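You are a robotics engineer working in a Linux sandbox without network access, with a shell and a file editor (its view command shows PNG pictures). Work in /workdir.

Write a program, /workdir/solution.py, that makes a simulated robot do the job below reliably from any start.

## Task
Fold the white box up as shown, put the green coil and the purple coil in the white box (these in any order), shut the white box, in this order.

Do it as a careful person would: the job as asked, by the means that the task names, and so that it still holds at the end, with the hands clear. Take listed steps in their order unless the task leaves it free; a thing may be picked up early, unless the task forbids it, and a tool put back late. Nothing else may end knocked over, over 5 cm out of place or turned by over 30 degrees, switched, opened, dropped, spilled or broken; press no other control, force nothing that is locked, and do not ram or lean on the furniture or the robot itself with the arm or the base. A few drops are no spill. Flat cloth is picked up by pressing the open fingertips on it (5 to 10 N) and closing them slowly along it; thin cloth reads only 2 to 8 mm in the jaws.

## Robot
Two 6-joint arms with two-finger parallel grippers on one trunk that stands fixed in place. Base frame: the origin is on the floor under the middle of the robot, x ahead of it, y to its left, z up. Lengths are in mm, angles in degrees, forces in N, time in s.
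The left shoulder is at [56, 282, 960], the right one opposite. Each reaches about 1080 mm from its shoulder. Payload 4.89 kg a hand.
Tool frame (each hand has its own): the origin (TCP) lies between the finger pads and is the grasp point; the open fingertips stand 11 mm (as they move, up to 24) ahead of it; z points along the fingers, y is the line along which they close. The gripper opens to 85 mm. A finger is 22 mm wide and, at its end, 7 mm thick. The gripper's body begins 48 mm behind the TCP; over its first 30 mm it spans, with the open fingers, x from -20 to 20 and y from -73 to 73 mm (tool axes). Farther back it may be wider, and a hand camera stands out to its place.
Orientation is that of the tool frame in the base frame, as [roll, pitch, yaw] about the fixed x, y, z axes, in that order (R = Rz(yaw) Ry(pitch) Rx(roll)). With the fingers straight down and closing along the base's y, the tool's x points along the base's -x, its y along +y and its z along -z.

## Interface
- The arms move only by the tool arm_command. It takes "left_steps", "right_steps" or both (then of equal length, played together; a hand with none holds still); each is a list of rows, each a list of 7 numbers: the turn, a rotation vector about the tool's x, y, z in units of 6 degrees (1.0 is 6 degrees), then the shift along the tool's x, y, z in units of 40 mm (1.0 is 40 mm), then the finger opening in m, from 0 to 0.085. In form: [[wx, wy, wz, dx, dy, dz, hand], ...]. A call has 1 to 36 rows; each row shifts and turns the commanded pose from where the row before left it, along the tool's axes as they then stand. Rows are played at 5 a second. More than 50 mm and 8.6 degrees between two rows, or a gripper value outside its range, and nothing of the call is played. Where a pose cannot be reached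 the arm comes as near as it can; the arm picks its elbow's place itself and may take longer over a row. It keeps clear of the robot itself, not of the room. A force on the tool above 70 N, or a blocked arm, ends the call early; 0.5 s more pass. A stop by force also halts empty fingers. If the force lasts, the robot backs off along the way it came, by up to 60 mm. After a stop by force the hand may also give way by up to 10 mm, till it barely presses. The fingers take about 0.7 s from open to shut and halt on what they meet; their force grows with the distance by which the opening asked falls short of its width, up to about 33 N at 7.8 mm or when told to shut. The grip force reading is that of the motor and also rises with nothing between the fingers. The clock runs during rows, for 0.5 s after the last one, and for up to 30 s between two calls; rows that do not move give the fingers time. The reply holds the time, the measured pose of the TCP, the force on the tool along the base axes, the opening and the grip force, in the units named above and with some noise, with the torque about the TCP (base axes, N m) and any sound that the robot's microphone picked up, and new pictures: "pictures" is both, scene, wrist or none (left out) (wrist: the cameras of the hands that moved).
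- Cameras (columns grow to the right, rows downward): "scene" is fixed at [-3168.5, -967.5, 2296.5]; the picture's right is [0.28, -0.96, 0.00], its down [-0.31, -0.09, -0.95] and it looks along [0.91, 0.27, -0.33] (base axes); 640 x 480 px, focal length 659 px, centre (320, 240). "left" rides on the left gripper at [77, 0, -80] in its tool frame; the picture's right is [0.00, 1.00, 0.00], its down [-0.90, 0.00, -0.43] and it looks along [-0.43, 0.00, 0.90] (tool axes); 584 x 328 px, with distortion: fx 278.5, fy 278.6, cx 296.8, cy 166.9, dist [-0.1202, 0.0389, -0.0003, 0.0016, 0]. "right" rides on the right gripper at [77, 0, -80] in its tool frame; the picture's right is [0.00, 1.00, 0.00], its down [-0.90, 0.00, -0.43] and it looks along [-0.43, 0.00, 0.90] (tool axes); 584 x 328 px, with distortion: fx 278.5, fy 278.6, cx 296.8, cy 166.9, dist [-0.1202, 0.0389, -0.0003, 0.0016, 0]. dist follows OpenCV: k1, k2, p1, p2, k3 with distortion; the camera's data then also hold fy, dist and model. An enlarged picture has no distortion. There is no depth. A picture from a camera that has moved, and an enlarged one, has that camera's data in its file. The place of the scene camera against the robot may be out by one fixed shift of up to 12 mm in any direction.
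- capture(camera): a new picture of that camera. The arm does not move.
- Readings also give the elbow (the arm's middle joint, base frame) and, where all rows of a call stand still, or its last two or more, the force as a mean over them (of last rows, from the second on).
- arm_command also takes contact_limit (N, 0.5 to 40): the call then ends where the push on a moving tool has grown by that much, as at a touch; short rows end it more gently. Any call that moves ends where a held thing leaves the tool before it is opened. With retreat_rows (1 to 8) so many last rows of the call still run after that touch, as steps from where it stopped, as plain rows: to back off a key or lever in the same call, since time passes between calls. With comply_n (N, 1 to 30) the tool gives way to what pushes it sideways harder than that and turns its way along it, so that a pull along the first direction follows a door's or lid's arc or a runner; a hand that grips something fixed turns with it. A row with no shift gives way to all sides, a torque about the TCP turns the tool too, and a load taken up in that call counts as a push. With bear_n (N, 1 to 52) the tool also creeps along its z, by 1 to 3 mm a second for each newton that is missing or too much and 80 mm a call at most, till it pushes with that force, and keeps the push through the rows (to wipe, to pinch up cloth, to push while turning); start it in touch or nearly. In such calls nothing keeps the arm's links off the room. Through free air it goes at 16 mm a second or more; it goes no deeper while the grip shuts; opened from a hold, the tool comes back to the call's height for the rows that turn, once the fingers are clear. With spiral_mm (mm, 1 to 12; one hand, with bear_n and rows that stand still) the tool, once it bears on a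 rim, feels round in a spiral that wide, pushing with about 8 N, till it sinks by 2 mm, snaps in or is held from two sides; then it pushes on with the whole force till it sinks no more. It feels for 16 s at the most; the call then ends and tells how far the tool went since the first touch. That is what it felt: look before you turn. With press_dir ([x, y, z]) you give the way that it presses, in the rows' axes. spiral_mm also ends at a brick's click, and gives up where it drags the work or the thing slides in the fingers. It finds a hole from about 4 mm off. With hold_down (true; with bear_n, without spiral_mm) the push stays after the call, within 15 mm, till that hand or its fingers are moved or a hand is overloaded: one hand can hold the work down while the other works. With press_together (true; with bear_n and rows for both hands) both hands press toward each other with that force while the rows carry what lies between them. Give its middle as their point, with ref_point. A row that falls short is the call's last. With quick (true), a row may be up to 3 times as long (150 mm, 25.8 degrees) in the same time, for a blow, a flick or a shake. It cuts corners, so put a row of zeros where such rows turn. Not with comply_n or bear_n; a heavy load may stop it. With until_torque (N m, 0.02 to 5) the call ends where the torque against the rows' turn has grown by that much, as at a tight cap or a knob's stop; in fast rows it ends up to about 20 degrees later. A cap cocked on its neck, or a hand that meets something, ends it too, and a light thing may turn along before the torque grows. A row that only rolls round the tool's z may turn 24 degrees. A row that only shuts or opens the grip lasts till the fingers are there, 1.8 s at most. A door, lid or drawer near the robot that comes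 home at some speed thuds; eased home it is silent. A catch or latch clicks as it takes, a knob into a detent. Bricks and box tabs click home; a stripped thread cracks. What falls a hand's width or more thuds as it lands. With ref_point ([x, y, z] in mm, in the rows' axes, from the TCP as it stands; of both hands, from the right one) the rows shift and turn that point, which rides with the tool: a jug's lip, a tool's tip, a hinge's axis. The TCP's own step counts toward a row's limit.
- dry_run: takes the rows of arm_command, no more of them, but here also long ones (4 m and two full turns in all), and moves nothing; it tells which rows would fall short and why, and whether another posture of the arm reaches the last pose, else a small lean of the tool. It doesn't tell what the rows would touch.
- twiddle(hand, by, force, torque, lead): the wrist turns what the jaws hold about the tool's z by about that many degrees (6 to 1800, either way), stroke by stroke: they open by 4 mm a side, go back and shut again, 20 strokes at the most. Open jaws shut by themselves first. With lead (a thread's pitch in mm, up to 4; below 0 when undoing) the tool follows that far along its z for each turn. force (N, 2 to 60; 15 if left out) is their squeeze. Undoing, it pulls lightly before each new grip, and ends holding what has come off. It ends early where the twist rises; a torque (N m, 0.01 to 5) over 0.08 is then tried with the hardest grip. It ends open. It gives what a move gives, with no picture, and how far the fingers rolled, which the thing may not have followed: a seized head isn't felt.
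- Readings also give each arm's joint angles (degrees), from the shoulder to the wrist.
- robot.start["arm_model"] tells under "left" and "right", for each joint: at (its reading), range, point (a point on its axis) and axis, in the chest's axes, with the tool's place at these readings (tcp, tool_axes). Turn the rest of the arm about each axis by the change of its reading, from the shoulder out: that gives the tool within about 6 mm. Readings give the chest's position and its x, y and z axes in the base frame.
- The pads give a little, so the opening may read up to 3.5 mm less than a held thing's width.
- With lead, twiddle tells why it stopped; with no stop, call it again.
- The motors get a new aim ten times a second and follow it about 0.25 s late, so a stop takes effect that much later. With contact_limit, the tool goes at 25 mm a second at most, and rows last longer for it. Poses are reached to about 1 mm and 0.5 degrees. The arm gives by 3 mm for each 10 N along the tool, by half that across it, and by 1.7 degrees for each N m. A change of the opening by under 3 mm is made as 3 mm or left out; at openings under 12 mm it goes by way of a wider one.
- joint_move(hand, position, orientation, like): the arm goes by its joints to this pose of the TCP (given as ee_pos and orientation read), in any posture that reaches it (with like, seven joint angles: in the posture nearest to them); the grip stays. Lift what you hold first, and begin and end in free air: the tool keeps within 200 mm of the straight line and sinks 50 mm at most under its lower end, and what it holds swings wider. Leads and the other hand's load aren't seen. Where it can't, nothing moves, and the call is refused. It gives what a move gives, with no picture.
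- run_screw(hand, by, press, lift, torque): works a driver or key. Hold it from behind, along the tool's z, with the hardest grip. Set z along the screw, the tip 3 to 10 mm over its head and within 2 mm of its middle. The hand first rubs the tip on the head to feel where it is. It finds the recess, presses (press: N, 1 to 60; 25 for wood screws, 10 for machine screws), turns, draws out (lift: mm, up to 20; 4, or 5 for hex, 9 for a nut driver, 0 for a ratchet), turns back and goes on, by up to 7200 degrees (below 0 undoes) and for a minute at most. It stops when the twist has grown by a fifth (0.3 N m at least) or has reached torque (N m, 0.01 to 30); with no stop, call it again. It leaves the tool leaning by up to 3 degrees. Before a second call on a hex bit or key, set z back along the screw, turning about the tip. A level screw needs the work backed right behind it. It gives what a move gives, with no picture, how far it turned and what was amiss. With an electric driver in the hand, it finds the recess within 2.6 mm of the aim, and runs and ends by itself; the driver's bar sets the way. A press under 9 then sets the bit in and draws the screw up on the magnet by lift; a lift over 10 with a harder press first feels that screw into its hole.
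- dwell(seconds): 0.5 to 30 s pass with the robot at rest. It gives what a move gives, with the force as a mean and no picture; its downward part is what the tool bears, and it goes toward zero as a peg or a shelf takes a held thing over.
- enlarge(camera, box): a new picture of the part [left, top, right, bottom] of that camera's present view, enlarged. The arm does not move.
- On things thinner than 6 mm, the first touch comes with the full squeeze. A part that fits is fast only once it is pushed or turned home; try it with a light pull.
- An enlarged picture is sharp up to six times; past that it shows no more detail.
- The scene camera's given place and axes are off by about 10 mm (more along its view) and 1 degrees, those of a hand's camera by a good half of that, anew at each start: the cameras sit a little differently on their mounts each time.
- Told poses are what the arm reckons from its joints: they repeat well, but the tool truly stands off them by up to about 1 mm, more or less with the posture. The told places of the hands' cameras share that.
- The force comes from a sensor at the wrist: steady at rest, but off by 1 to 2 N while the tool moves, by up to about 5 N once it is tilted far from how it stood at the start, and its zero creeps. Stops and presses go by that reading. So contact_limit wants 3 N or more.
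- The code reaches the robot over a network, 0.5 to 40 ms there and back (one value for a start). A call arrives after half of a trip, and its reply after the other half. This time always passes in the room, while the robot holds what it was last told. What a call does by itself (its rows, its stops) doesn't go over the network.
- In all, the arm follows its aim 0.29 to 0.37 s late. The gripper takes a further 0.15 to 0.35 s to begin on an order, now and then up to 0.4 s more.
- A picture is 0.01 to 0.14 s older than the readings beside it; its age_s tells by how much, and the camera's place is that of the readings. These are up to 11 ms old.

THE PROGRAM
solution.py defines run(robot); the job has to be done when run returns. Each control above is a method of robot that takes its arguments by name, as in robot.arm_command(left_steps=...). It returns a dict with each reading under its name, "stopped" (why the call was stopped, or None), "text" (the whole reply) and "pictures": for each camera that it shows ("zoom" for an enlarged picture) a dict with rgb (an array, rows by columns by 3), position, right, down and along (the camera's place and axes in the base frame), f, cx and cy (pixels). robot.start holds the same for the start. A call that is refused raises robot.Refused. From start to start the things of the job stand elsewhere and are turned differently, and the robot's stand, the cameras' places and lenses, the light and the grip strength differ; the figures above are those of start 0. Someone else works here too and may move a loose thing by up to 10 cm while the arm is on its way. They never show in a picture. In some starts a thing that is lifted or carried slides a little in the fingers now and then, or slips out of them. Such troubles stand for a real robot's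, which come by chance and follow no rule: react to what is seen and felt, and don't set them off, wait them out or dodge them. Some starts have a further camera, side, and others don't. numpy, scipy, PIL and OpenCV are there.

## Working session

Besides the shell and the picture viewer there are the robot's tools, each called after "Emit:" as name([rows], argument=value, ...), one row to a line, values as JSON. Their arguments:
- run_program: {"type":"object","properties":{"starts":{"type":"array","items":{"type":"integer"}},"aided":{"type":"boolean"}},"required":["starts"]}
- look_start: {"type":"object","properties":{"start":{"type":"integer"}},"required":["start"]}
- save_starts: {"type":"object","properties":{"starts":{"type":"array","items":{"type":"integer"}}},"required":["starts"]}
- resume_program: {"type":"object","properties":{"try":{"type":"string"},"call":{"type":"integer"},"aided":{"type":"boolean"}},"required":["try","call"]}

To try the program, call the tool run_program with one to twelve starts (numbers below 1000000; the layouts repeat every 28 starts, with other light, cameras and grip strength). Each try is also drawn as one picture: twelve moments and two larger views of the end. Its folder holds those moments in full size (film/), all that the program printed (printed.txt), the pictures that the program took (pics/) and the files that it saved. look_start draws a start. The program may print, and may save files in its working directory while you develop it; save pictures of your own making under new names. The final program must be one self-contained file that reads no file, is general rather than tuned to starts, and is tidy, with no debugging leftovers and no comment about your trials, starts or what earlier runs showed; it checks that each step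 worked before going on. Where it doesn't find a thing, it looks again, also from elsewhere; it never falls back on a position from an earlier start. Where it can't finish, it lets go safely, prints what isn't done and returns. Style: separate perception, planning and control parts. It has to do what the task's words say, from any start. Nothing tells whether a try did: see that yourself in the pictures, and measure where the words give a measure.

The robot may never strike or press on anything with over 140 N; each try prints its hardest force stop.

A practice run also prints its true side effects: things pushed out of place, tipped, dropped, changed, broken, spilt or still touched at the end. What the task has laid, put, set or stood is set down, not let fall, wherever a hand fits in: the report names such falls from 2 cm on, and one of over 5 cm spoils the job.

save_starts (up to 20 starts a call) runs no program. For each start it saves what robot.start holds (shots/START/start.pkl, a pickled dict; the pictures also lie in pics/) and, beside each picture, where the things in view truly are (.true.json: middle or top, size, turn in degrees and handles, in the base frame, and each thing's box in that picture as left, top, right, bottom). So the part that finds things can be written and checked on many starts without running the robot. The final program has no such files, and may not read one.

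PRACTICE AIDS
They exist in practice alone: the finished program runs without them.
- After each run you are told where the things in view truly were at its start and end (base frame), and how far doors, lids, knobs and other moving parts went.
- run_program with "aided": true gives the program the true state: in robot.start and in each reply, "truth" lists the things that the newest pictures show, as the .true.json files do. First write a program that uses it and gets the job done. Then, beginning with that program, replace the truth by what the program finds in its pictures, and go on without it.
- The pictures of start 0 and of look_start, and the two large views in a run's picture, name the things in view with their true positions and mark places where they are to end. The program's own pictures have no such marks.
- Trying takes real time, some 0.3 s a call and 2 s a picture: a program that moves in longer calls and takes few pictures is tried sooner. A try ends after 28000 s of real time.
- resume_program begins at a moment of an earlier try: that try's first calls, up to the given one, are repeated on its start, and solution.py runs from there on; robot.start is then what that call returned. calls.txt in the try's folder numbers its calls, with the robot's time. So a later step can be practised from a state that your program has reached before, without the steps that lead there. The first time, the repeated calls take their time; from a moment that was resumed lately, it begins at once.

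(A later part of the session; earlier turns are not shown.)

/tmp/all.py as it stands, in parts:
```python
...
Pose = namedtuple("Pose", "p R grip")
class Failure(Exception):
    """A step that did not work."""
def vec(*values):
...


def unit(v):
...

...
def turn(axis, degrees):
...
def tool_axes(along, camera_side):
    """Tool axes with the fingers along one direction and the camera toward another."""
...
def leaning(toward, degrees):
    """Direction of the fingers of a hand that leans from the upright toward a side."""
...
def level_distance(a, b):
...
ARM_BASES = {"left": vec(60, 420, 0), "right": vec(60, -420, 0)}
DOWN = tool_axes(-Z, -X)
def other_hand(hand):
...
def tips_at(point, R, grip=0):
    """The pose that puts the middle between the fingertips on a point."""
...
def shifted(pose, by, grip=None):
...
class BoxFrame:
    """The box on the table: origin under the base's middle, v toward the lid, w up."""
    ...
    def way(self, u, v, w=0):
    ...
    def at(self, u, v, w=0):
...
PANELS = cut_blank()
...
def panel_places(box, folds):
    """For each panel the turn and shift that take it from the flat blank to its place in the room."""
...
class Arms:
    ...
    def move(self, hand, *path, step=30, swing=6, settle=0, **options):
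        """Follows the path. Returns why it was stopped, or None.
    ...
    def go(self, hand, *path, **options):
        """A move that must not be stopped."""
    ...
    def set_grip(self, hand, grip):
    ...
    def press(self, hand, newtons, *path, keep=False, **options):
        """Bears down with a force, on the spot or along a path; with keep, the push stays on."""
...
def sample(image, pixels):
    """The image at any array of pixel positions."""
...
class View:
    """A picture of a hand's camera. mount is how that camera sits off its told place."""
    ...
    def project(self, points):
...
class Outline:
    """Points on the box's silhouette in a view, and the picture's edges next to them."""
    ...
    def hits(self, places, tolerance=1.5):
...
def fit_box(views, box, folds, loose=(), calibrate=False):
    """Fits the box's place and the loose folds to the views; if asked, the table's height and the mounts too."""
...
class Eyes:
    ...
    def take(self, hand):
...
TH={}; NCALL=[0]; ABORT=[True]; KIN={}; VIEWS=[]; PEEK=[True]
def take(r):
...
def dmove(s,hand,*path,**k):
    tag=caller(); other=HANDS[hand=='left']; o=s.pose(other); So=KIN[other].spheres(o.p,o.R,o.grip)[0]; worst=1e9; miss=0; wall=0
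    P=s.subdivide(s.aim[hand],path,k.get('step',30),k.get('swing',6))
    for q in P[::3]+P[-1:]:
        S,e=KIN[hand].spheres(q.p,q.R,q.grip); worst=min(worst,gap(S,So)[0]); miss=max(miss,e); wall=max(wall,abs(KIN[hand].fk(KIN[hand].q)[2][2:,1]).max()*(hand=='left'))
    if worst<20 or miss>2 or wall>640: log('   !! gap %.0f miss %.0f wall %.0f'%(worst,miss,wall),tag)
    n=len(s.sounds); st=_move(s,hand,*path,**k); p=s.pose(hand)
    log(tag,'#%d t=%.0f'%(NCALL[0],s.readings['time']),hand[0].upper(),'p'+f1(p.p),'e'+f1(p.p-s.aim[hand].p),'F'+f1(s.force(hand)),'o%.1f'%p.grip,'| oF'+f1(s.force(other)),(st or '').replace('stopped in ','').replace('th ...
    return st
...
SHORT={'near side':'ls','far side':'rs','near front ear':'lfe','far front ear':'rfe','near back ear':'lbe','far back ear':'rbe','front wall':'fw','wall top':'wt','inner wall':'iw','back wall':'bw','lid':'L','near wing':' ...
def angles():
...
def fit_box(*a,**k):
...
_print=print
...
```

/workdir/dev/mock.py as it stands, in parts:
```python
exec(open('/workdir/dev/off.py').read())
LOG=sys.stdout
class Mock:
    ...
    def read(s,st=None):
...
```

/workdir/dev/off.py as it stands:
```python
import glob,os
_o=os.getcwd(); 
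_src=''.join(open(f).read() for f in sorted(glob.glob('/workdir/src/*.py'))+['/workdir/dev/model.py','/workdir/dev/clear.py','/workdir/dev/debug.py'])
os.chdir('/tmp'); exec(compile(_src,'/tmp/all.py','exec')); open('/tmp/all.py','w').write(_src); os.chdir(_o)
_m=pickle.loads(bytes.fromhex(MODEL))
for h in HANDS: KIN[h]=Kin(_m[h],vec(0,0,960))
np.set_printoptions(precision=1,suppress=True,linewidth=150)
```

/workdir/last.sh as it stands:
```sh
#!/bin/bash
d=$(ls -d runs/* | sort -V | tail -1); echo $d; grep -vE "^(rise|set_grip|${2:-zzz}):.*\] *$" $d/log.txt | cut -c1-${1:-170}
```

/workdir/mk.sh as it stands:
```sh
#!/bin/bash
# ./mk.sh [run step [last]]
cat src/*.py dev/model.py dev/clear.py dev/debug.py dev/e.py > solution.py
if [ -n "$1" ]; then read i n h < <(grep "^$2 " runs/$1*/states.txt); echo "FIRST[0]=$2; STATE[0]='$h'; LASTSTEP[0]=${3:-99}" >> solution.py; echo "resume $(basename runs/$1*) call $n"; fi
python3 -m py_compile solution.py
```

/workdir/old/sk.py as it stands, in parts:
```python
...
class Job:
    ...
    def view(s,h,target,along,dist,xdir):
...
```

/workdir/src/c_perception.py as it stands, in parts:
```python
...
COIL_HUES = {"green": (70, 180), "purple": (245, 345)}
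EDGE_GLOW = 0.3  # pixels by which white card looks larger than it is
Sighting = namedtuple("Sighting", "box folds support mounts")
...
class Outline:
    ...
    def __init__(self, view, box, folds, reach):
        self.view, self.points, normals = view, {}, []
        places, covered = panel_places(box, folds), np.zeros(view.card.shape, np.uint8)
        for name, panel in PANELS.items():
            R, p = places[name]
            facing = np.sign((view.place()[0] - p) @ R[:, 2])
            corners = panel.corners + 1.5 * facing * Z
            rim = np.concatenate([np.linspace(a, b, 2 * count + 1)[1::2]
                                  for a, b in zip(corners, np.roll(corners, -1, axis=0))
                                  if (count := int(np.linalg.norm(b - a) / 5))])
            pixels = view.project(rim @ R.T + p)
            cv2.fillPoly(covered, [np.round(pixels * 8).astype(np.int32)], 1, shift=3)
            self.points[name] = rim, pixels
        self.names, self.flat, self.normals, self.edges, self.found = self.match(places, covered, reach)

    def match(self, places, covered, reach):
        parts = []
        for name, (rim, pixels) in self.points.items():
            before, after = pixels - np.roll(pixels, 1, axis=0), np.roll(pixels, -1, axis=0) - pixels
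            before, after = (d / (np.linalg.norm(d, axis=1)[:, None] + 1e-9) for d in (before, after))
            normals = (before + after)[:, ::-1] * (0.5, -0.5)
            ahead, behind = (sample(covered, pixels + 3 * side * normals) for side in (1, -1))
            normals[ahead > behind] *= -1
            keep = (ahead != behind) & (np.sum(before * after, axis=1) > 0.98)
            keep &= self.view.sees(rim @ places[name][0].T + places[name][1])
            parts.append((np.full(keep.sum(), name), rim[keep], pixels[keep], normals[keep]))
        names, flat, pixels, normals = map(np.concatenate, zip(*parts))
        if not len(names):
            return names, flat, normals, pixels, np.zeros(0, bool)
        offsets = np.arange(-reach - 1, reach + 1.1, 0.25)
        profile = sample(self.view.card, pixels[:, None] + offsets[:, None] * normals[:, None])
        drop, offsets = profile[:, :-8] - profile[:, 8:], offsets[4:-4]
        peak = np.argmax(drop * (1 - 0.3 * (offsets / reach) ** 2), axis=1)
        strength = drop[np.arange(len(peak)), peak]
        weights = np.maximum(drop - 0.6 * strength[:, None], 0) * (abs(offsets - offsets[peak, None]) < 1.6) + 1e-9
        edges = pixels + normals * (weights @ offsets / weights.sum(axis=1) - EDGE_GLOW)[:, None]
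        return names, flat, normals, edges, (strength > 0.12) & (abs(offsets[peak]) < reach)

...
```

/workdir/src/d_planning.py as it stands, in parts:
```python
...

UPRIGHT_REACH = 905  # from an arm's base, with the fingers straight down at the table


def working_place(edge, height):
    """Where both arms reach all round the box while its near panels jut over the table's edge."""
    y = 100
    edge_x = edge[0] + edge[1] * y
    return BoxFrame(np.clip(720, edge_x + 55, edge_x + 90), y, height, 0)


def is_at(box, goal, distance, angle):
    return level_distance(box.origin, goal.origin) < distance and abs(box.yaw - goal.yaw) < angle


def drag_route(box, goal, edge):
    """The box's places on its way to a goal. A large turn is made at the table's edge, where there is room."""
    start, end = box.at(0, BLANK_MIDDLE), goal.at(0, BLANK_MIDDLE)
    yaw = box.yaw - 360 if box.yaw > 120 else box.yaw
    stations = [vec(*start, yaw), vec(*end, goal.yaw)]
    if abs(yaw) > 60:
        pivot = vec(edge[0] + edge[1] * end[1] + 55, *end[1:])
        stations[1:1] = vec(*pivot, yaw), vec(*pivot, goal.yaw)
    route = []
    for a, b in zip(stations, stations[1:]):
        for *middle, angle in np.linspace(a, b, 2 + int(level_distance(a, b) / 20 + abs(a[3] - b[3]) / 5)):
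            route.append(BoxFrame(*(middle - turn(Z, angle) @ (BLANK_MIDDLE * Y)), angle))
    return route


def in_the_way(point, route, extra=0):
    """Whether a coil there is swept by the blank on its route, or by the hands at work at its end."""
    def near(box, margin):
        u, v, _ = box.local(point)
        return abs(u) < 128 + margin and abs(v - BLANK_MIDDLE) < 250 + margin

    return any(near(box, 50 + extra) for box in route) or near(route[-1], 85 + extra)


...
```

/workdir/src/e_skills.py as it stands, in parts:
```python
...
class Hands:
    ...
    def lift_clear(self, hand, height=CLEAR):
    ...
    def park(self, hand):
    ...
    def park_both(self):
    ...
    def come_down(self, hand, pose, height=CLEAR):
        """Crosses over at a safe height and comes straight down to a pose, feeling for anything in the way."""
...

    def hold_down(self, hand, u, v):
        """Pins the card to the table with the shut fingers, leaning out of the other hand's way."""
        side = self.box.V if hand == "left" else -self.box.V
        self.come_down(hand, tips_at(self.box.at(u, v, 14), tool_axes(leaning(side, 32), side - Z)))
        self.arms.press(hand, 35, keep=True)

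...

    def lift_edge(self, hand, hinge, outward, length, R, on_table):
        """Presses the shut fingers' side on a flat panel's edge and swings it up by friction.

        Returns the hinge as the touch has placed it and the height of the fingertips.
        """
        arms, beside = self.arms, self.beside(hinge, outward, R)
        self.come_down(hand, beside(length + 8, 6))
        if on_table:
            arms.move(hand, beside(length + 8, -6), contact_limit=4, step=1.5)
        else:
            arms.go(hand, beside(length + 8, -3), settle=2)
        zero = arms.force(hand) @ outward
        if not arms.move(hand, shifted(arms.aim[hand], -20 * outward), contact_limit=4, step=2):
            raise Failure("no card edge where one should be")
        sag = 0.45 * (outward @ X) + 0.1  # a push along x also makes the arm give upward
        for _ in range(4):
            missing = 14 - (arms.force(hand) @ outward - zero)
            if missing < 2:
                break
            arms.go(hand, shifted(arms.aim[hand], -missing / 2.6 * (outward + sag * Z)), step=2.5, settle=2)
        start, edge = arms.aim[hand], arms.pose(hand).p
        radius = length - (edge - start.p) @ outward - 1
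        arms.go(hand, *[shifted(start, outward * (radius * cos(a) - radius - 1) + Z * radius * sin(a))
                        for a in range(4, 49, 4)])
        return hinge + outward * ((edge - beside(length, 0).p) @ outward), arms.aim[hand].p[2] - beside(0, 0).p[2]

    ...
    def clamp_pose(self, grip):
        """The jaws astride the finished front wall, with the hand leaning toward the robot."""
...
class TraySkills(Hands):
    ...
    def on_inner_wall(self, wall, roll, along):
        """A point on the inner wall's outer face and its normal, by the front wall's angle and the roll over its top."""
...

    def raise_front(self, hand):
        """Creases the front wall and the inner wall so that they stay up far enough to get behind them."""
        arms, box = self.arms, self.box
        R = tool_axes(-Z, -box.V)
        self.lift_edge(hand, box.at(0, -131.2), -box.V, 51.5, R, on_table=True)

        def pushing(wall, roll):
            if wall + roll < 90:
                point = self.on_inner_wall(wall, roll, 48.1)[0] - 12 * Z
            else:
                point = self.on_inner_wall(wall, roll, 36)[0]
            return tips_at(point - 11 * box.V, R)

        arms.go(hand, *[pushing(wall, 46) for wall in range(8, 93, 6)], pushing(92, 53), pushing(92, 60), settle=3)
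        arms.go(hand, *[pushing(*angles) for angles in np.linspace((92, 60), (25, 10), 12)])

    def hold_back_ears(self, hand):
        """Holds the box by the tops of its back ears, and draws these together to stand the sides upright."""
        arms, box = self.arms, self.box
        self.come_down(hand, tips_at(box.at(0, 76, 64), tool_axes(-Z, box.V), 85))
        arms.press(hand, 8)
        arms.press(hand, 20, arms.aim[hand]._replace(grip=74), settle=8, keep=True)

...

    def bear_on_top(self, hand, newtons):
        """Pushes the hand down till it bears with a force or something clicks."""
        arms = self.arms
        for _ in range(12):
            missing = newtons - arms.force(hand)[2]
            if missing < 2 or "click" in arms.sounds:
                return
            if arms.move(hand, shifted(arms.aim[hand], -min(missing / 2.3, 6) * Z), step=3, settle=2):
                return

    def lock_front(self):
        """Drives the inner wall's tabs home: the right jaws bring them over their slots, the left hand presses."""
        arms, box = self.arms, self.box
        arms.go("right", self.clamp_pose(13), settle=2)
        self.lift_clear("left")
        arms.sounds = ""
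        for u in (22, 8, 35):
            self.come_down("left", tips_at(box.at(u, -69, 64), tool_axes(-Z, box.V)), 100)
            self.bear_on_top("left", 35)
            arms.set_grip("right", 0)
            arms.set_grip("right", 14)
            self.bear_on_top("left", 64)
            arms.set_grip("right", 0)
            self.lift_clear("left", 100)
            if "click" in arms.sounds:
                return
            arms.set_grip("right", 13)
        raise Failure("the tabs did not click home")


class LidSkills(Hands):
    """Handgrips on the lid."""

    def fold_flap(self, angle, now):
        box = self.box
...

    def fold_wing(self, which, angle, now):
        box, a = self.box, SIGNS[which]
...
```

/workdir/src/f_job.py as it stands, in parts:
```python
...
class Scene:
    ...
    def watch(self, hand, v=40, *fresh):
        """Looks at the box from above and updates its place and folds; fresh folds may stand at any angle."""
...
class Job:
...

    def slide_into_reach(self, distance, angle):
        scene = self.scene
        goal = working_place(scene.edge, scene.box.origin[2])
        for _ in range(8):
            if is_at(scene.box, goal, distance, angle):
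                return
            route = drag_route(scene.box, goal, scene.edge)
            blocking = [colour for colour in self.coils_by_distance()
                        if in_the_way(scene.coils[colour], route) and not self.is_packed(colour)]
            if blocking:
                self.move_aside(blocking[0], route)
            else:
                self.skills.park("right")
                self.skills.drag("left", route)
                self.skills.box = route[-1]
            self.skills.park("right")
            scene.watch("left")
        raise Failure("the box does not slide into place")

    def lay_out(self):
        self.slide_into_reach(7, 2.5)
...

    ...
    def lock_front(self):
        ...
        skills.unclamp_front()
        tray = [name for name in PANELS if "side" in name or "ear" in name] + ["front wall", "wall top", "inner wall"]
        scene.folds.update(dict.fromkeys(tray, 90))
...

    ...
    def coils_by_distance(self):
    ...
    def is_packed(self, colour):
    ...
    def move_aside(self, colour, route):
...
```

```bash
cd /workdir && cp -r src old/src_v2 && python3 - <<'E'
import re
def sub(f,a,b):
    s=open(f).read(); assert s.count(a)==1,(f,a,s.count(a)); open(f,'w').write(s.replace(a,b))
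def between(f,a,b,new):
    s=open(f).read(); i=s.index(a); j=s.index(b,i); open(f,'w').write(s[:i]+new+s[j:])
P='src/d_planning.py'; S='src/e_skills.py'; J='src/f_job.py'
between(P,'UPRIGHT_REACH = 905','def in_the_way','''UPRIGHT_REACH = 905  # from an arm's base, with the fingers straight down at the table
PIVOT = 50  # v of the point by which the box is slid and about which it is turned


def working_place(edge, height):
    """Where both arms reach all round the box while its near panels jut over the table's edge."""
    y = 100
    return BoxFrame(edge[0] + edge[1] * y + 55, y, height, 0)


def is_at(box, goal, distance, angle):
    return level_distance(box.at(0, PIVOT), goal.at(0, PIVOT)) < distance and abs(box.yaw - goal.yaw) < angle


def box_about(pivot, yaw):
    return BoxFrame(*(pivot - turn(Z, yaw) @ (PIVOT * Y)), yaw)


def sliding_route(box, goal):
    """The box's places on its way to a goal: it is first slid there and then turned."""
    start, end = box.at(0, PIVOT), goal.at(0, PIVOT)
    return ([box_about(pivot, box.yaw) for pivot in np.linspace(start, end, 12)]
            + [box_about(end, yaw) for yaw in np.linspace(box.yaw, goal.yaw, 24)])


def next_swing(box):
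    """How to turn the box toward yaw 0 by the end that points away from the robot: the hand, its v, the yaw reached."""
    end = 1 if box.yaw < 0 else -1
    bearing = box.yaw + 90 * end  # of that end; each hand keeps to its side
    hand = "left" if bearing > -20 else "right"
    last = np.clip(90 * end, -25, 90) if hand == "left" else np.clip(90 * end, -90, -15)
    return hand, PIVOT + 170 * end, last - 90 * end


''')
between(S,'    def hold_down(self','    def lift_edge','''    def hold_down(self, hand, u, v, newtons=35, side=None):
        """Pins the card to the table with the shut fingers, leaning out of the other hand's way."""
        if side is None:
            side = self.box.V if hand == "left" else -self.box.V
        self.come_down(hand, tips_at(self.box.at(u, v, 14), tool_axes(leaning(side, 32), side - Z)))
        self.arms.press(hand, newtons, keep=True)

    def drag(self, hand, v, route, newtons=14):
        """Takes the point v of the box along a route, by the friction of the shut fingertips."""
        poses = [tips_at(box.at(0, v, 9), DOWN) for box in route]
        self.come_down(hand, poses[0])
        self.arms.press(hand, newtons)
        sink = (self.arms.aim[hand].p - poses[0].p) * Z
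        self.arms.press(hand, newtons, *[shifted(pose, sink) for pose in poses], step=8, settle=2)
        self.lift_clear(hand)
        self.box = route[-1]

    def slide(self, pivot):
        self.park("right")
        self.drag("left", PIVOT, [self.box, box_about(pivot, self.box.yaw)])

    def swing(self, hand, v, yaw):
        """Turns the box by one end while the other hand holds its pivot."""
        box, holder = self.box, other_hand(hand)
        self.park_both()
        self.hold_down(holder, 0, PIVOT, 7, Y if holder == "left" else -Y)
        steps = 2 + int(abs(yaw - box.yaw) / 2.5)
        self.drag(hand, v, [box_about(box.at(0, PIVOT), each) for each in np.linspace(box.yaw, yaw, steps)], 22)
        self.park_both()

''')
between(S,'    def raise_front(self','    def hold_back_ears','''    def raise_front(self, hand):
        """Creases the front wall and the inner wall so that they stay up far enough to get behind them."""
        arms, box = self.arms, self.box
        self.lift_edge(hand, box.at(0, -131.2), -box.V, 51.5, tool_axes(-Z, -box.V), on_table=True)
        arms.go(hand, shifted(arms.aim[hand], 10 * Z), shifted(arms.aim[hand], 18 * Z - 25 * box.V), step=5)
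        R = tool_axes(leaning(-box.V, 15), -box.V)

        def pushing(wall, roll):
            if wall + roll < 75:
                point = self.on_inner_wall(wall, roll, 48.1)[0] + 13 * R[:, 2]
            else:
                point = self.on_inner_wall(wall, roll, 36)[0]
            point[2] = max(point[2], box.origin[2] + 7)
            return tips_at(point + 11 * R[:, 0], R)

        arms.go(hand, shifted(pushing(0, 10), -12 * box.V))
        arms.go(hand, *[pushing(0, roll) for roll in range(10, 43, 8)],
                *[pushing(wall, 42) for wall in np.linspace(5, 92, 18)], pushing(92, 51), pushing(92, 60), settle=3)
        arms.go(hand, *[pushing(*angles) for angles in np.linspace((92, 60), (25, 10), 12)])

''')
between(S,'    def bear_on_top(self','class LidSkills','''    def bear_on_top(self, hand, newtons):
        """Pushes straight down, with no push to the side, till the hand bears with a force or something clicks."""
        arms = self.arms
        for _ in range(12):
            force = arms.force(hand)
            if force[2] > newtons - 2 or "click" in arms.sounds:
                return
            down = min((newtons - force[2]) / 2.3, 6)
            aside = force / 4 + (force[2] > 3) * 0.2 * down * unit(ARM_BASES[hand] - arms.aim[hand].p * (1, 1, 0))
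            if arms.move(hand, shifted(arms.aim[hand], aside * (1, 1, 0) - down * Z), step=3, settle=2):
                return

    def lock_front(self):
        """Drives the inner wall's tabs home: the right jaws bring them over their slots, the left hand presses."""
        arms, box = self.arms, self.box
        arms.go("right", self.clamp_pose(13), settle=2)
        arms.set_grip("right", 0)
        self.lift_clear("left")
        arms.sounds = ""
        for u in (20, 35, 10):
            self.come_down("left", tips_at(box.at(u, -69, 64), tool_axes(-Z, box.V)), 100)
            self.bear_on_top("left", 50)
            arms.set_grip("right", 14)
            self.bear_on_top("left", 64)
            self.lift_clear("left", 100)
            if "click" in arms.sounds:
                return
            arms.set_grip("right", 0)
        raise Failure("the tabs did not click home")


''')
between(J,'    def slide_into_reach','    def lay_out','''    def slide_into_reach(self, distance, angle):
        scene, skills = self.scene, self.skills
        goal = working_place(scene.edge, scene.box.origin[2])
        for _ in range(10):
            if is_at(scene.box, goal, distance, angle):
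                return
            route = sliding_route(scene.box, goal)
            blocking = [colour for colour in self.coils_by_distance()
                        if in_the_way(scene.coils[colour], route) and not self.is_packed(colour)]
            if blocking:
                self.move_aside(blocking[0], route)
            elif abs(scene.box.yaw) > angle and is_at(scene.box, goal, 20, 360):
                skills.swing(*next_swing(scene.box))
            else:
                skills.slide(goal.at(0, PIVOT))
            skills.park("right")
            scene.watch("left")
        raise Failure("the box does not slide into place")

''')
E
python3 dev/mock.py 2>&1 | awk '!s[$0]++' | head -60
```

```text
######### 576
== slide the blank into reach
   !! gap 113 miss 124 wall 0 park:665
   !! gap 16 miss 0 wall 441 drag:707
== fold the far side
   !! gap 18 miss 0 wall 352 fold:770
   !! gap 18 miss 0 wall 352 fold:772
== fold the near side
   !! gap 18 miss 0 wall 360 fold:770
   !! gap 18 miss 0 wall 360 fold:772
== fold the back ears
== fold the front ears
== raise the front wall
== roll and lock the front wall
== fold the lid's flap
== fold the far wing
== fold the near wing
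== raise the lid
   !! gap 279 miss 0 wall 641 raise_lid:927
== put the coils in the box
== shut the box
[326]
######### 690
   !! gap 18 miss 0 wall 348 fold:770
   !! gap 18 miss 0 wall 348 fold:772
   !! gap 18 miss 0 wall 354 fold:770
   !! gap 18 miss 0 wall 353 fold:772
   !! gap 279 miss 0 wall 648 raise_lid:927
[636]
```

```bash
cd /workdir && sed -i "s/log('   !! gap %.0f miss %.0f wall %.0f'%(worst,miss,wall),tag)/log('   !! gap %.0f miss %.0f wall %.0f'%(worst,miss,wall),tag,hand,f1(s.aim[hand].p),f1(P[-1].p))/" dev/debug.py && python3 dev/mock.py 2>&1 | awk '!s[$0]++' | head -6; sed -n '660,666p;703,708p' /tmp/all.py
```

```text
######### 576
== slide the blank into reach
   !! gap 113 miss 124 wall 0 park:665 right [795.2,106.0,860.0] [795.2,106.0,970.0]
   !! gap 16 miss 0 wall 441 drag:707 left [795.2,106.0,763.5] [631.0,320.0,763.5]
== fold the far side
   !! gap 18 miss 0 wall 352 fold:770 left [730.4,135.0,791.3] [660.4,135.0,784.6]
        self.arms.rise(hand, self.box.origin[2] + height)

    def park(self, hand):
        pose = Pose(ASIDE[hand] + (self.box.origin[2] + 260) * Z, DOWN, 85)
        if level_distance(self.arms.pose(hand).p, pose.p) > 5:
            self.lift_clear(hand, 230)
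            self.arms.go(hand, pose)
        poses = [tips_at(box.at(0, v, 9), DOWN) for box in route]
        self.come_down(hand, poses[0])
        self.arms.press(hand, newtons)
        sink = (self.arms.aim[hand].p - poses[0].p) * Z
        self.arms.press(hand, newtons, *[shifted(pose, sink) for pose in poses], step=8, settle=2)
        self.lift_clear(hand)
```

```bash
cd /workdir && python3 - <<'E'
def sub(f,a,b):
    s=open(f).read(); assert s.count(a)==1,(f,a,s.count(a)); open(f,'w').write(s.replace(a,b))
S='src/e_skills.py'; P='src/d_planning.py'
sub(S,'self.hold_down(holder, 0, PIVOT, 7, Y if holder == "left" else -Y)','self.hold_down(holder, 0, PIVOT, 7, vec(-0.4, 1 if holder == "left" else -1, 0))')
sub(P,'''    hand = "left" if bearing > -20 else "right"
    last = np.clip(90 * end, -25, 90) if hand == "left" else np.clip(90 * end, -90, -15)''','''    hand = "left" if bearing > -27 else "right"
    last = max(90 * end, -32) if hand == "left" else min(90 * end, -22)''')
E
python3 dev/mock.py 2>&1 | awk '!s[$0]++' | head -6; ./mk.sh 051 6 7
```

```text
######### 576
== slide the blank into reach
== fold the far side
   !! gap 18 miss 0 wall 352 fold:770 left [730.4,135.0,791.3] [660.4,135.0,784.6]
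   !! gap 18 miss 0 wall 352 fold:772 left [660.4,135.0,784.6] [715.8,135.0,804.0]
== fold the near side
resume 051_start2 call 245
```

Emit:
resume_program(try="051_start2", call=245, aided=true)

```text
start 2: the program ran to its end; ended at 712 s after 96 calls; force stops 0; side effects: none; picture: runs/052_start2/film.png
truly, at the start (base frame, mm): white box middle [804.0, 107.0, 741.0], turned -2.0 degrees; coil middle [717.0, -217.0, 752.0], turned 16.0 degrees; white box inside top [804.0, 109.0, 743.0], turned -2.0 degrees; coil middle [910.0, -164.0, 752.0], turned 82.0 degrees; white box left lid wing middle [720.0, 312.0, 741.0], turned to 0.0 degrees (shut 90.0, open 0.0); white box left back ear middle [706.0, 212.0, 741.0], turned to 0.0 degrees (shut 90.0, open 0.0); white box left side middle [702.0, 111.0, 741.0], turned to -0.0 degrees (shut 90.0, open 0.0); white box lid middle [812.0, 306.0, 741.0], turned to 0.0 degrees (shut 90.0, open 0.0); white box back wall middle [808.0, 209.0, 741.0], turned to -0.0 degrees (shut 90.0, open 0.0); white box lid flap middle [815.0, 398.0, 741.0], turned to 0.0 degrees (shut 90.0, open 0.0); white box left front ear middle [699.0, 8.0, 741.0], turned to -0.0 degrees (shut 90.0, open 0.0); white box right lid wing middle [903.0, 306.0, 741.0], turned to 0.0 degrees (shut 90.0, open 0.0); white box right back ear middle [910.0, 205.0, 741.0], turned to 0.0 degrees (shut 90.0, open 0.0); white box inner wall middle [798.0, -53.0, 741.0], turned to 0.0 degrees (shut 90.0, open 0.0); white box wall top middle [799.0, -24.0, 741.0], turned to -0.0 degrees (shut 90.0, open 0.0)
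truly, at the end (base frame, mm): white box middle [684.0, 103.0, 742.0], turned -4.0 degrees; coil middle [717.0, -217.0, 752.0], turned 16.0 degrees; white box inside top [684.0, 105.0, 743.0], turned -4.0 degrees; coil middle [910.0, -164.0, 752.0], turned 82.0 degrees; white box left lid wing middle [608.0, 312.0, 742.0], turned to 0.0 degrees (shut 90.0, open 0.0); white box lid flap middle [706.0, 394.0, 741.0], turned to 0.0 degrees (shut 90.0, open 0.0); white box lid middle [699.0, 302.0, 741.0], turned to 0.0 degrees (shut 90.0, open 0.0); white box left back ear middle [643.0, 183.0, 766.0], turned to 84.4 degrees (shut 90.0, open 0.0); white box back wall middle [692.0, 205.0, 742.0], turned to -0.0 degrees (shut 90.0, open 0.0); white box right lid wing middle [791.0, 298.0, 742.0], turned to 0.0 degrees (shut 90.0, open 0.0); white box right back ear middle [738.0, 177.0, 766.0], turned to 82.1 degrees (shut 90.0, open 0.0); white box left side middle [609.0, 109.0, 767.0], turned to 91.2 degrees (shut 90.0, open 0.0)
truly, parts that move: white box left lid wing turns from 90 (shut) to 0 (open) degrees: 0 at the start, 0 to 0 on the way, 0 at the end; white box left back ear turns from 90 (shut) to 0 (open) degrees: 0 at the start, -36.8 to 160.7 on the way, 84.4 at the end; white box left side turns from 90 (shut) to 0 (open) degrees: -0 at the start, -0 to 148.8 on the way, 91.2 at the end; white box lid turns from 90 (shut) to 0 (open) degrees: 0 at the start, -0.3 to 0.1 on the way, 0 at the end; white box back wall turns from 90 (shut) to 0 (open) degrees: -0 at the start, -0.1 to 0.4 on the way, -0 at the end; white box lid flap turns from 90 (shut) to 0 (open) degrees: 0 at the start, 0 to 0 on the way, 0 at the end; white box left front ear turns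 from 90 (shut) to 0 (open) degrees: -0 at the start, -36.9 to 162.1 on the way, 89.6 at the end; white box right lid wing turns from 90 (shut) to 0 (open) degrees: 0 at the start, 0 to 0 on the way, 0 at the end
Trying again: the box was not found.
Trying again: the box was not found.
Trying again: the box was not found.
Stopped: the box was not found. Not done: roll and lock the front wall; fold the lid's flap; fold the far wing; fold the near wing; raise the lid; put the coils in the box; shut the box.
```

```bash
cd /workdir && ./last.sh 175 "park|look" | head -90
```

```text
runs/052_start2
== STEP 6 raise the front wall call 245
lift_edge:730 #246 t=518 R p[672.8,-101.2,860.4] e[0.5,-0.1,0.1] F[0.4,0.1,0.4] o0.0 | oF[-4.5,-0.4,35.5]  
lift_edge:730 #247 t=522 R p[672.0,-101.1,770.2] e[-0.3,-0.0,-0.6] F[0.0,-0.5,0.4] o0.0 | oF[-3.8,-0.4,34.7]  
lift_edge:732 #248 t=524 R p[672.7,-101.2,763.9] e[0.0,0.0,0.0] F[-0.5,-0.1,1.9] o0.0 | oF[-3.6,-0.5,34.6] row 7 (right hand): F changed by as much as was as 
lift_edge:736 #249 t=526 R p[673.2,-98.5,763.9] e[0.0,0.0,0.0] F[0.1,1.0,1.2] o0.0 | oF[-3.5,0.0,34.8] row 4 (right hand): F changed by as much as was as 
lift_edge:743 #250 t=527 R p[673.2,-93.4,764.0] e[-0.4,-0.7,0.5] F[0.3,-1.1,1.1] o0.0 | oF[-3.4,-0.4,34.6]  
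lift_edge:743 #251 t=529 R p[673.3,-92.9,764.0] e[-0.7,-5.2,0.8] F[-1.3,-12.5,2.6] o0.0 | oF[-3.0,0.2,34.4]  
lift_edge:746 #252 t=532 R p[674.9,-77.2,801.1] e[-0.2,-5.5,4.3] F[-3.8,-15.2,11.4] o0.0 | oF[-0.3,3.2,33.0]  
raise_front:826 #253 t=534 R p[672.7,-97.0,814.7] e[-0.6,-0.3,-0.1] F[0.3,0.1,0.3] o0.0 | oF[-1.4,3.2,34.0]  
raise_front:837 #254 t=536 R p[671.3,-107.6,768.5] e[-0.6,-0.5,0.3] F[0.0,-1.0,-0.3] o0.0 | oF[-1.5,3.4,33.9]  
raise_front:838 #255 t=542 R p[681.2,42.3,839.4] e[-1.2,-1.0,1.6] F[-0.2,-3.0,2.2] o0.0 | oF[-1.1,2.9,33.7]  
raise_front:840 #256 t=545 R p[673.1,-82.3,801.8] e[-0.5,-0.2,0.3] F[-0.2,-0.3,-0.3] o0.0 | oF[-1.2,3.1,34.0]  
  LOOK raise_front 687,101,741 y-4 t0 ls82 rs81 lfe85 rfe83 lbe84 rbe83 fw47 wt6 iw17
  SEE [687.2,101.5,740.3] y-4.0 err [-0.8,0.5,0.3] -0.0 sup0.92 ls82/82 rs82/81 lfe90/85 rfe83/83 lbe82/84 rbe82/83 fw47/47 iw24/17
== STEP 7 roll and lock the front wall call 260
hold_back_ears:845 #262 t=558 L p[687.1,133.9,844.1] e[-2.6,-1.6,-16.2] F[0.5,0.9,-1.7] o0.0 | oF[-0.3,-0.1,-0.8]  
hold_back_ears:845 #263 t=558 L p[687.1,133.7,860.3] e[0.0,-0.2,-0.0] F[0.1,0.7,-1.5] o0.0 | oF[-0.2,-0.2,-0.3]  
hold_back_ears:845 #264 t=561 L p[692.8,177.1,860.6] e[0.3,-0.2,0.3] F[-0.3,0.8,-0.6] o85.0 | oF[0.2,-0.1,-0.4]  
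hold_back_ears:845 #265 t=563 L p[692.5,177.0,815.5] e[-0.0,-0.3,0.2] F[-0.2,1.3,0.0] o85.0 | oF[0.3,-0.3,-0.4]  
hold_back_ears:846 #266 t=566 L p[693.3,177.0,802.1] e[0.8,-0.3,-13.2] F[-0.1,1.3,3.1] o85.0 | oF[0.0,-0.2,-0.3]  
hold_back_ears:847 #267 t=569 L p[693.2,176.9,802.5] e[-0.1,-0.1,0.4] F[-3.3,2.2,20.2] o77.5 | oF[-0.0,-0.2,-0.2]  
  LOOK hold_back_ears 688,101,741 y-4 t0 ls92 rs92 lfe88 rfe88 lbe84 rbe83 fw45 wt6
roll_front:863 #269 t=573 R p[670.9,-130.8,860.1] e[-0.0,-0.6,-0.2] F[-0.1,-2.0,-0.3] o50.8 | oF[-2.6,1.6,19.5]  
roll_front:863 #270 t=575 R p[670.7,-131.1,821.7] e[-0.2,-0.9,-0.2] F[-0.6,-1.8,-0.1] o50.8 | oF[-2.1,1.4,19.3]  
roll_front:864 #271 t=582 R p[683.0,31.0,803.2] e[0.7,-1.2,1.0] F[-0.8,-3.5,2.6] o51.3 | oF[-1.9,1.5,19.2]  
roll_front:867 #273 t=586 R p[682.9,30.6,790.0] e[0.6,-0.2,1.1] F[0.4,-0.5,5.1] o37.5 | oF[-2.1,1.4,19.8]  
roll_front:867 #274 t=588 R p[682.6,30.1,788.3] e[0.4,0.0,0.5] F[0.8,0.3,2.7] o26.5 | oF[-1.9,1.0,19.7]  
roll_front:867 #275 t=590 R p[682.2,29.5,787.0] e[0.0,0.1,0.4] F[1.8,0.3,1.9] o18.4 | oF[-1.9,1.0,19.7]  
roll_front:867 #276 t=592 R p[682.1,29.1,785.6] e[-0.0,0.3,-0.4] F[-0.9,0.9,1.9] o13.6 | oF[-1.9,0.8,19.5]  
  LOOK roll_front 688,101,741 y-4 t0 ls92 rs92 lfe90 rfe90 lbe85 rbe83 fw89 wt72 iw100
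lock_front:884 #278 t=595 R p[635.5,32.3,788.5] e[0.1,0.4,-0.6] F[1.6,5.7,1.5] o14.0 | oF[-2.0,-0.4,19.7]  
lock_front:885 #279 t=597 R p[635.2,31.4,788.5] e[-0.2,-0.5,-0.6] F[0.3,1.2,2.2] o9.2 | oF[-1.9,0.2,19.6]  
lock_front:886 #281 t=599 L p[693.3,176.7,860.1] e[0.0,0.4,-0.2] F[-0.2,0.9,-0.2] o73.6 | oF[-0.8,2.1,2.1]  
lock_front:889 #282 t=601 L p[702.0,30.8,840.6] e[-0.3,-0.5,0.3] F[-0.2,0.9,0.0] o0.0 | oF[-0.9,2.0,1.0]  
lock_front:889 #283 t=602 L p[701.9,30.8,829.5] e[-0.4,-0.5,0.7] F[0.0,0.7,0.1] o0.0 | oF[-0.6,2.1,1.4]  
bear_on_top:878 #284 t=604 L p[701.9,30.9,823.4] e[-0.4,-0.5,0.6] F[0.1,0.9,0.0] o0.0 | oF[-0.7,2.1,1.5]  
bear_on_top:878 #285 t=605 L p[702.2,30.8,821.0] e[-0.1,-0.9,4.2] F[-1.5,1.6,7.9] o0.0 | oF[0.2,1.9,1.9]  
bear_on_top:878 #286 t=607 L p[702.0,30.9,820.7] e[1.1,-1.8,9.9] F[-0.7,0.1,18.4] o0.0 | oF[1.1,1.4,1.4]  
bear_on_top:878 #287 t=609 L p[701.8,31.0,820.5] e[2.1,-2.3,15.7] F[-0.7,-1.3,29.1] o0.0 | oF[1.6,1.7,1.3]  
bear_on_top:878 #288 t=610 L p[702.0,31.2,820.5] e[3.5,-2.4,21.7] F[-0.0,-1.2,39.0] o0.0 | oF[2.0,1.8,1.3]  
bear_on_top:878 #289 t=612 L p[701.9,31.2,820.3] e[4.2,-2.6,26.3] F[-0.0,-0.6,48.4] o0.0 | oF[2.3,1.8,1.3]  
  LOOK bear_on_top 687,102,741 y-4 t0 ls92 rs92 lfe90 rfe90 lbe84 rbe82 fw90 wt70 iw110
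lock_front:891 #291 t=614 R p[635.0,32.3,788.8] e[-0.5,0.1,0.4] F[-0.3,2.1,0.9] o14.5 | oF[0.4,-0.4,47.2]  click, click
  LOOK bear_on_top 687,102,742 y-4 t0 ls91 rs91 lfe90 rfe90 lbe84 rbe82 fw90 wt93 iw88
lock_front:893 #293 t=615 L p[698.8,33.1,818.6] e[-3.0,1.1,-21.7] F[1.8,0.7,3.8] o0.0 | oF[-1.5,2.0,1.4]  
lock_front:893 #294 t=616 L p[698.0,33.1,838.3] e[-0.8,0.0,-2.0] F[-0.2,0.5,-0.4] o0.0 | oF[-0.8,2.7,1.1]  
  LOOK lock_front 684,103,742 y-4 t0 ls91 rs91 lfe90 rfe90 lbe84 rbe82 fw90 wt92 iw88
unclamp_front:788 #296 t=617 R p[635.6,32.2,788.1] e[0.1,0.0,-0.3] F[-1.0,2.3,1.4] o30.4 | oF[-0.1,0.8,-0.5]  
unclamp_front:789 #297 t=619 R p[582.2,36.0,833.3] e[0.1,0.0,-0.2] F[-0.7,2.1,1.0] o30.4 | oF[-0.2,0.7,-0.4]  
   poor fit 0.50
   poor fit 0.50
   poor fit 0.50
   poor fit 0.44
   poor fit 0.44
   poor fit 0.44
   poor fit 0.58
   poor fit 0.58
   poor fit 0.58
  PRINT Trying again: the box was not found.
withdraw:682 #308 t=644 R p[500.4,-339.8,999.9] e[0.0,0.0,0.0] F[-0.1,-0.1,0.4] o84.9 | oF[-0.8,0.5,0.1]  
withdraw:682 #309 t=646 L p[713.2,141.0,925.0] e[0.0,0.0,0.0] F[-0.8,0.5,0.1] o84.9 | oF[-0.1,-0.1,0.4]  
   poor fit 0.52
   poor fit 0.52
   poor fit 0.52
   poor fit 0.46
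   poor fit 0.47
   poor fit 0.47
   poor fit 0.60
   poor fit 0.60
   poor fit 0.60
  PRINT Trying again: the box was not found.
withdraw:682 #318 t=665 R p[500.4,-339.8,999.9] e[0.0,0.0,0.0] F[-0.0,-0.1,0.4] o84.9 | oF[-0.5,0.6,-0.1]  
withdraw:682 #319 t=666 L p[712.6,142.3,925.6] e[0.0,0.0,0.0] F[-0.5,0.6,-0.1] o84.9 | oF[-0.0,-0.1,0.3]  
   poor fit 0.54
   poor fit 0.53
   poor fit 0.53
   poor fit 0.46
   poor fit 0.45
   poor fit 0.45
   poor fit 0.60
   poor fit 0.60
   poor fit 0.60
  PRINT Trying again: the box was not found.
withdraw:682 #328 t=685 R p[500.4,-339.9,999.9] e[0.0,-0.1,0.0] F[0.1,-0.3,0.2] o84.9 | oF[-0.2,0.8,0.1]  
withdraw:682 #329 t=687 L p[712.8,141.6,925.2] e[0.0,0.0,0.0] F[-0.2,0.8,0.1] o84.9 | oF[0.1,-0.2,0.2]  
   poor fit 0.53
   poor fit 0.53
   poor fit 0.53
   poor fit 0.41
```

```bash
cd /workdir && cat > dev/vw.py <<'E'
exec(open('/workdir/dev/off.py').read())
LONG={v:k for k,v in SHORT.items()}
def load(run):
    d=sorted(glob.glob('/workdir/runs/%s*'%run))[-1]; L=[]
    with open(d+'/views.pkl','rb') as f:
        while True:
            try: L.append(pickle.load(f))
            except EOFError: break
    return L
def mkview(r):
    pic=dict(r['pic']); pic['rgb']=cv2.imdecode(np.frombuffer(pic['rgb'],np.uint8),1)
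    return View(r['hand'],pic,[Pose(*p) for p in r['poses']],r['mount'])
def truthof(r):
    TH.clear(); take(dict(truth=r['truth'])); b=TH.get('white box')
    return (BoxFrame(*b['centre'][:2],740.2,b['yaw']) if b else None),{LONG[k]:v for k,v in angles().items() if k in LONG}
def draw(v,box,folds,S=2):
    im=cv2.resize(v.picture['rgb'][...,::-1],None,fx=S,fy=S,interpolation=cv2.INTER_CUBIC).copy()
    if box is None: return im
    o=Outline(v,box,folds,3); pl=panel_places(box,folds); h=o.hits(pl)
    for n,f,k in zip(o.names,o.flat,h):
        q=(v.project((pl[n][0]@f+pl[n][1])[None])[0]+.5)*S-.5
        cv2.circle(im,tuple(np.round(q).astype(int)),2,(0,255,0) if k else (0,0,255),-1)
    cv2.putText(im,'%.2f'%(h.sum()/max(len(h),50)),(5,25),0,.8,(0,255,255),2)
    return im
E
cat > dev/t4.py <<'E'
exec(open('/workdir/dev/vw.py').read())
L=load('052'); r=L[1]; v=mkview(r); box,f=truthof(r); _print(r['n'],f,box.origin,box.yaw)
f.update({n:90 for n in PANELS if n not in f and ('ear' in n or 'wall top' in n or 'inner' in n)})
s=fit_box([v],box,f); cv2.imwrite('pics/a.png',draw(v,s.box,s.folds))
E
python3 dev/t4.py
```

```text
303 {'far back ear': 82.1, 'wall top': 91.7, 'far side': 91.1, 'near back ear': 84.4, 'near side': 91.2, 'inner wall': 87.5, 'front wall': 89.5, 'far front ear': 89.6, 'back wall': -0.0, 'near front ear': 89.6, 'lid': 0.0, 'far wing': 0.0} [684.  103.  740.2] -4.0
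```

View /workdir/pics/a.png

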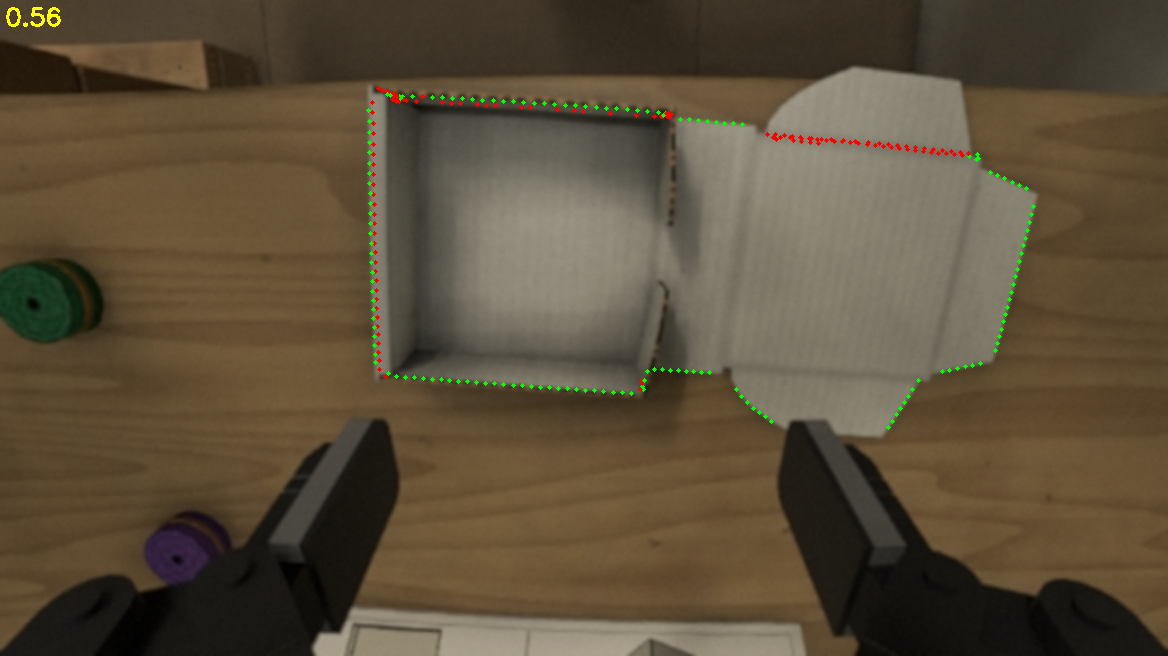

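```bash
cd /workdir && cat > dev/ed.py <<'E'
def sub(f,a,b):
    s=open(f).read(); assert s.count(a)==1,(f,a,s.count(a)); open(f,'w').write(s.replace(a,b))
def between(f,a,b,new):
    s=open(f).read(); assert s.count(a)==1,(f,a,s.count(a)); i=s.index(a); j=s.index(b,i); open(f,'w').write(s[:i]+new+s[j:])
G,B,C,P,S,J=['/workdir/src/'+n+'.py' for n in 'a_geometry b_control c_perception d_planning e_skills f_job'.split()]
E
python3 - <<'E'
exec(open('dev/ed.py').read())
sub(J,'''[name for name in PANELS if "side" in name or "ear" in name] +''','''[name for name in PANELS if name.endswith(("side", "ear"))] +''')
sub(C,'np.zeros(view.card.shape, np.uint8)\n','np.zeros(np.multiply(view.card.shape, FINE), np.uint8)\n')
sub(C,'[np.round(pixels * 8).astype(np.int32)], 1, shift=3)','[np.round(pixels * FINE).astype(np.int32)], 1)')
sub(C,'''            ahead, behind = (sample(covered, pixels + 3 * side * normals) for side in (1, -1))
''','''            ahead, behind = (sample(covered, FINE * (pixels + side * normals))
                             | sample(covered, FINE * (pixels + 3 * side * normals)) for side in (1, -1))
''')
sub(C,'EDGE_GLOW = 0.3','FINE = 4  # how many times finer than a picture the silhouette is drawn\nEDGE_GLOW = 0.3')
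E
cat > dev/t4.py <<'E'
exec(open('/workdir/dev/vw.py').read())
ims=[]
for run in ('051','052'):
  L=load(run); f={}
  for i,r in enumerate(L):
    box,g=truthof(r); f.update(g)
    if box is None or (run=='051' and i<22) or (run=='052' and i>3) or i>45: continue
    v=mkview(r); t=_time.time(); s=_fit([v],box,f,[n for n in f if f[n]>5]); _print(run,i,r['n'],'%.2f'%s.support,s.box.origin-box.origin,'%.1f'%(s.box.yaw-box.yaw),'%.1fs'%(_time.time()-t),' '.join('%s%.0f/%.0f'%(SHORT[n],s.folds[n],f[n]) for n in f if f[n]>5))
    if run=='052': ims.append(draw(v,s.box,s.folds))
cv2.imwrite('pics/a.png',cv2.resize(np.vstack([np.hstack(ims[:2]),np.hstack(ims[2:4])]),None,fx=.7,fy=.7,interpolation=cv2.INTER_AREA))
E
python3 dev/t4.py
```

```text
051 22 139 1.00 [-0.8  0.2  0. ] 0.5 0.1s 
051 23 141 1.00 [-0.7  0.5  0. ] 0.4 0.1s 
051 24 143 1.00 [-0.5  0.1  0. ] 0.5 0.1s 
051 25 145 1.00 [-0.4  0.1  0. ] 0.5 0.1s 
051 26 147 1.00 [-0.5  0.4  0. ] 0.5 0.1s 
051 27 151 1.00 [-0.5 -0.1  0. ] 0.4 0.1s 
051 28 153 0.93 [-0.3 -0.3  0. ] 0.5 0.1s 
051 29 155 1.00 [-0.1 -0.3  0. ] 0.5 0.1s 
051 30 157 1.00 [-0.5 -0.2  0. ] 0.5 0.1s 
051 31 161 1.00 [-1.3 -0.9  0. ] 0.6 0.1s 
051 32 163 1.00 [-1.4 -1.7  0. ] 0.6 0.1s 
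051 33 169 1.00 [-0.3  0.   0. ] 0.5 0.1s 
051 34 182 0.97 [-0.2  0.8  0. ] -0.0 0.1s rs88/87
051 35 189 0.98 [0.2 0.7 0. ] -0.0 0.1s rs87/87
051 36 203 0.96 [-0.5  0.8  0. ] -0.0 0.1s ls88/88 rs87/87
051 37 210 0.96 [-0.8  0.8  0. ] -0.1 0.1s ls88/88 rs87/87
051 38 223 0.90 [-0.8 -0.1  0. ] -0.3 0.1s lbe84/84 ls84/83 rs83/82 rbe82/83
051 39 232 0.96 [0.1 0.2 0. ] 0.5 0.1s lbe86/84 ls83/83 rs83/82 rbe83/83
051 40 245 0.97 [-0.6  0.5  0. ] 0.0 0.3s lbe85/84 ls83/82 lfe85/85 rs82/81 rbe83/83 rfe83/83
051 41 257 0.87 [0.3 1.  0. ] -0.1 0.4s lbe84/84 ls83/82 lfe85/85 rs82/81 rbe83/83 rfe81/83
051 42 264 0.98 [-0.1  0.6  0. ] -0.1 0.3s lbe84/84 ls83/82 lfe85/85 rs82/81 rbe83/83 iw15/14 rfe83/83
051 43 271 0.95 [-0.5  0.1  0. ] -0.3 0.3s lbe84/84 ls83/82 lfe85/85 rs82/81 rbe83/83 iw15/14 rfe84/83
051 44 285 0.97 [-0.2  0.6  0. ] 0.3 0.4s lbe84/84 ls82/82 lfe85/85 fw46/47 rs81/81 rbe83/83 wt8/6 iw17/18 rfe80/83
051 45 371 0.90 [0.3 0.2 0. ] -0.0 0.5s lbe83/83 ls89/88 lfe86/86 fw51/51 rs88/87 rbe80/81 wt48/43 iw63/66 rfe85/85
052 0 260 0.98 [-0.7  1.1  0. ] -0.0 0.3s lbe85/84 rbe83/83 ls82/82 rs82/81 lfe85/85 rfe81/83 fw46/47 wt8/6 iw16/17
052 1 303 0.92 [0.2 0.7 0. ] -0.1 0.2s lbe87/84 rbe81/82 ls92/91 rs92/91 lfe90/90 rfe90/90 fw89/90 wt93/92 iw88/88
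052 2 305 0.82 [0.4 0.5 0. ] 0.0 0.6s lbe84/84 rbe80/82 ls92/91 rs92/91 lfe90/90 rfe90/90 fw89/90 wt93/92 iw88/88
052 3 307 0.93 [0.3 0.6 0. ] -0.1 0.2s lbe84/84 rbe81/82 ls91/91 rs92/91 lfe90/90 rfe90/90 fw90/90 wt93/92 iw88/88
```

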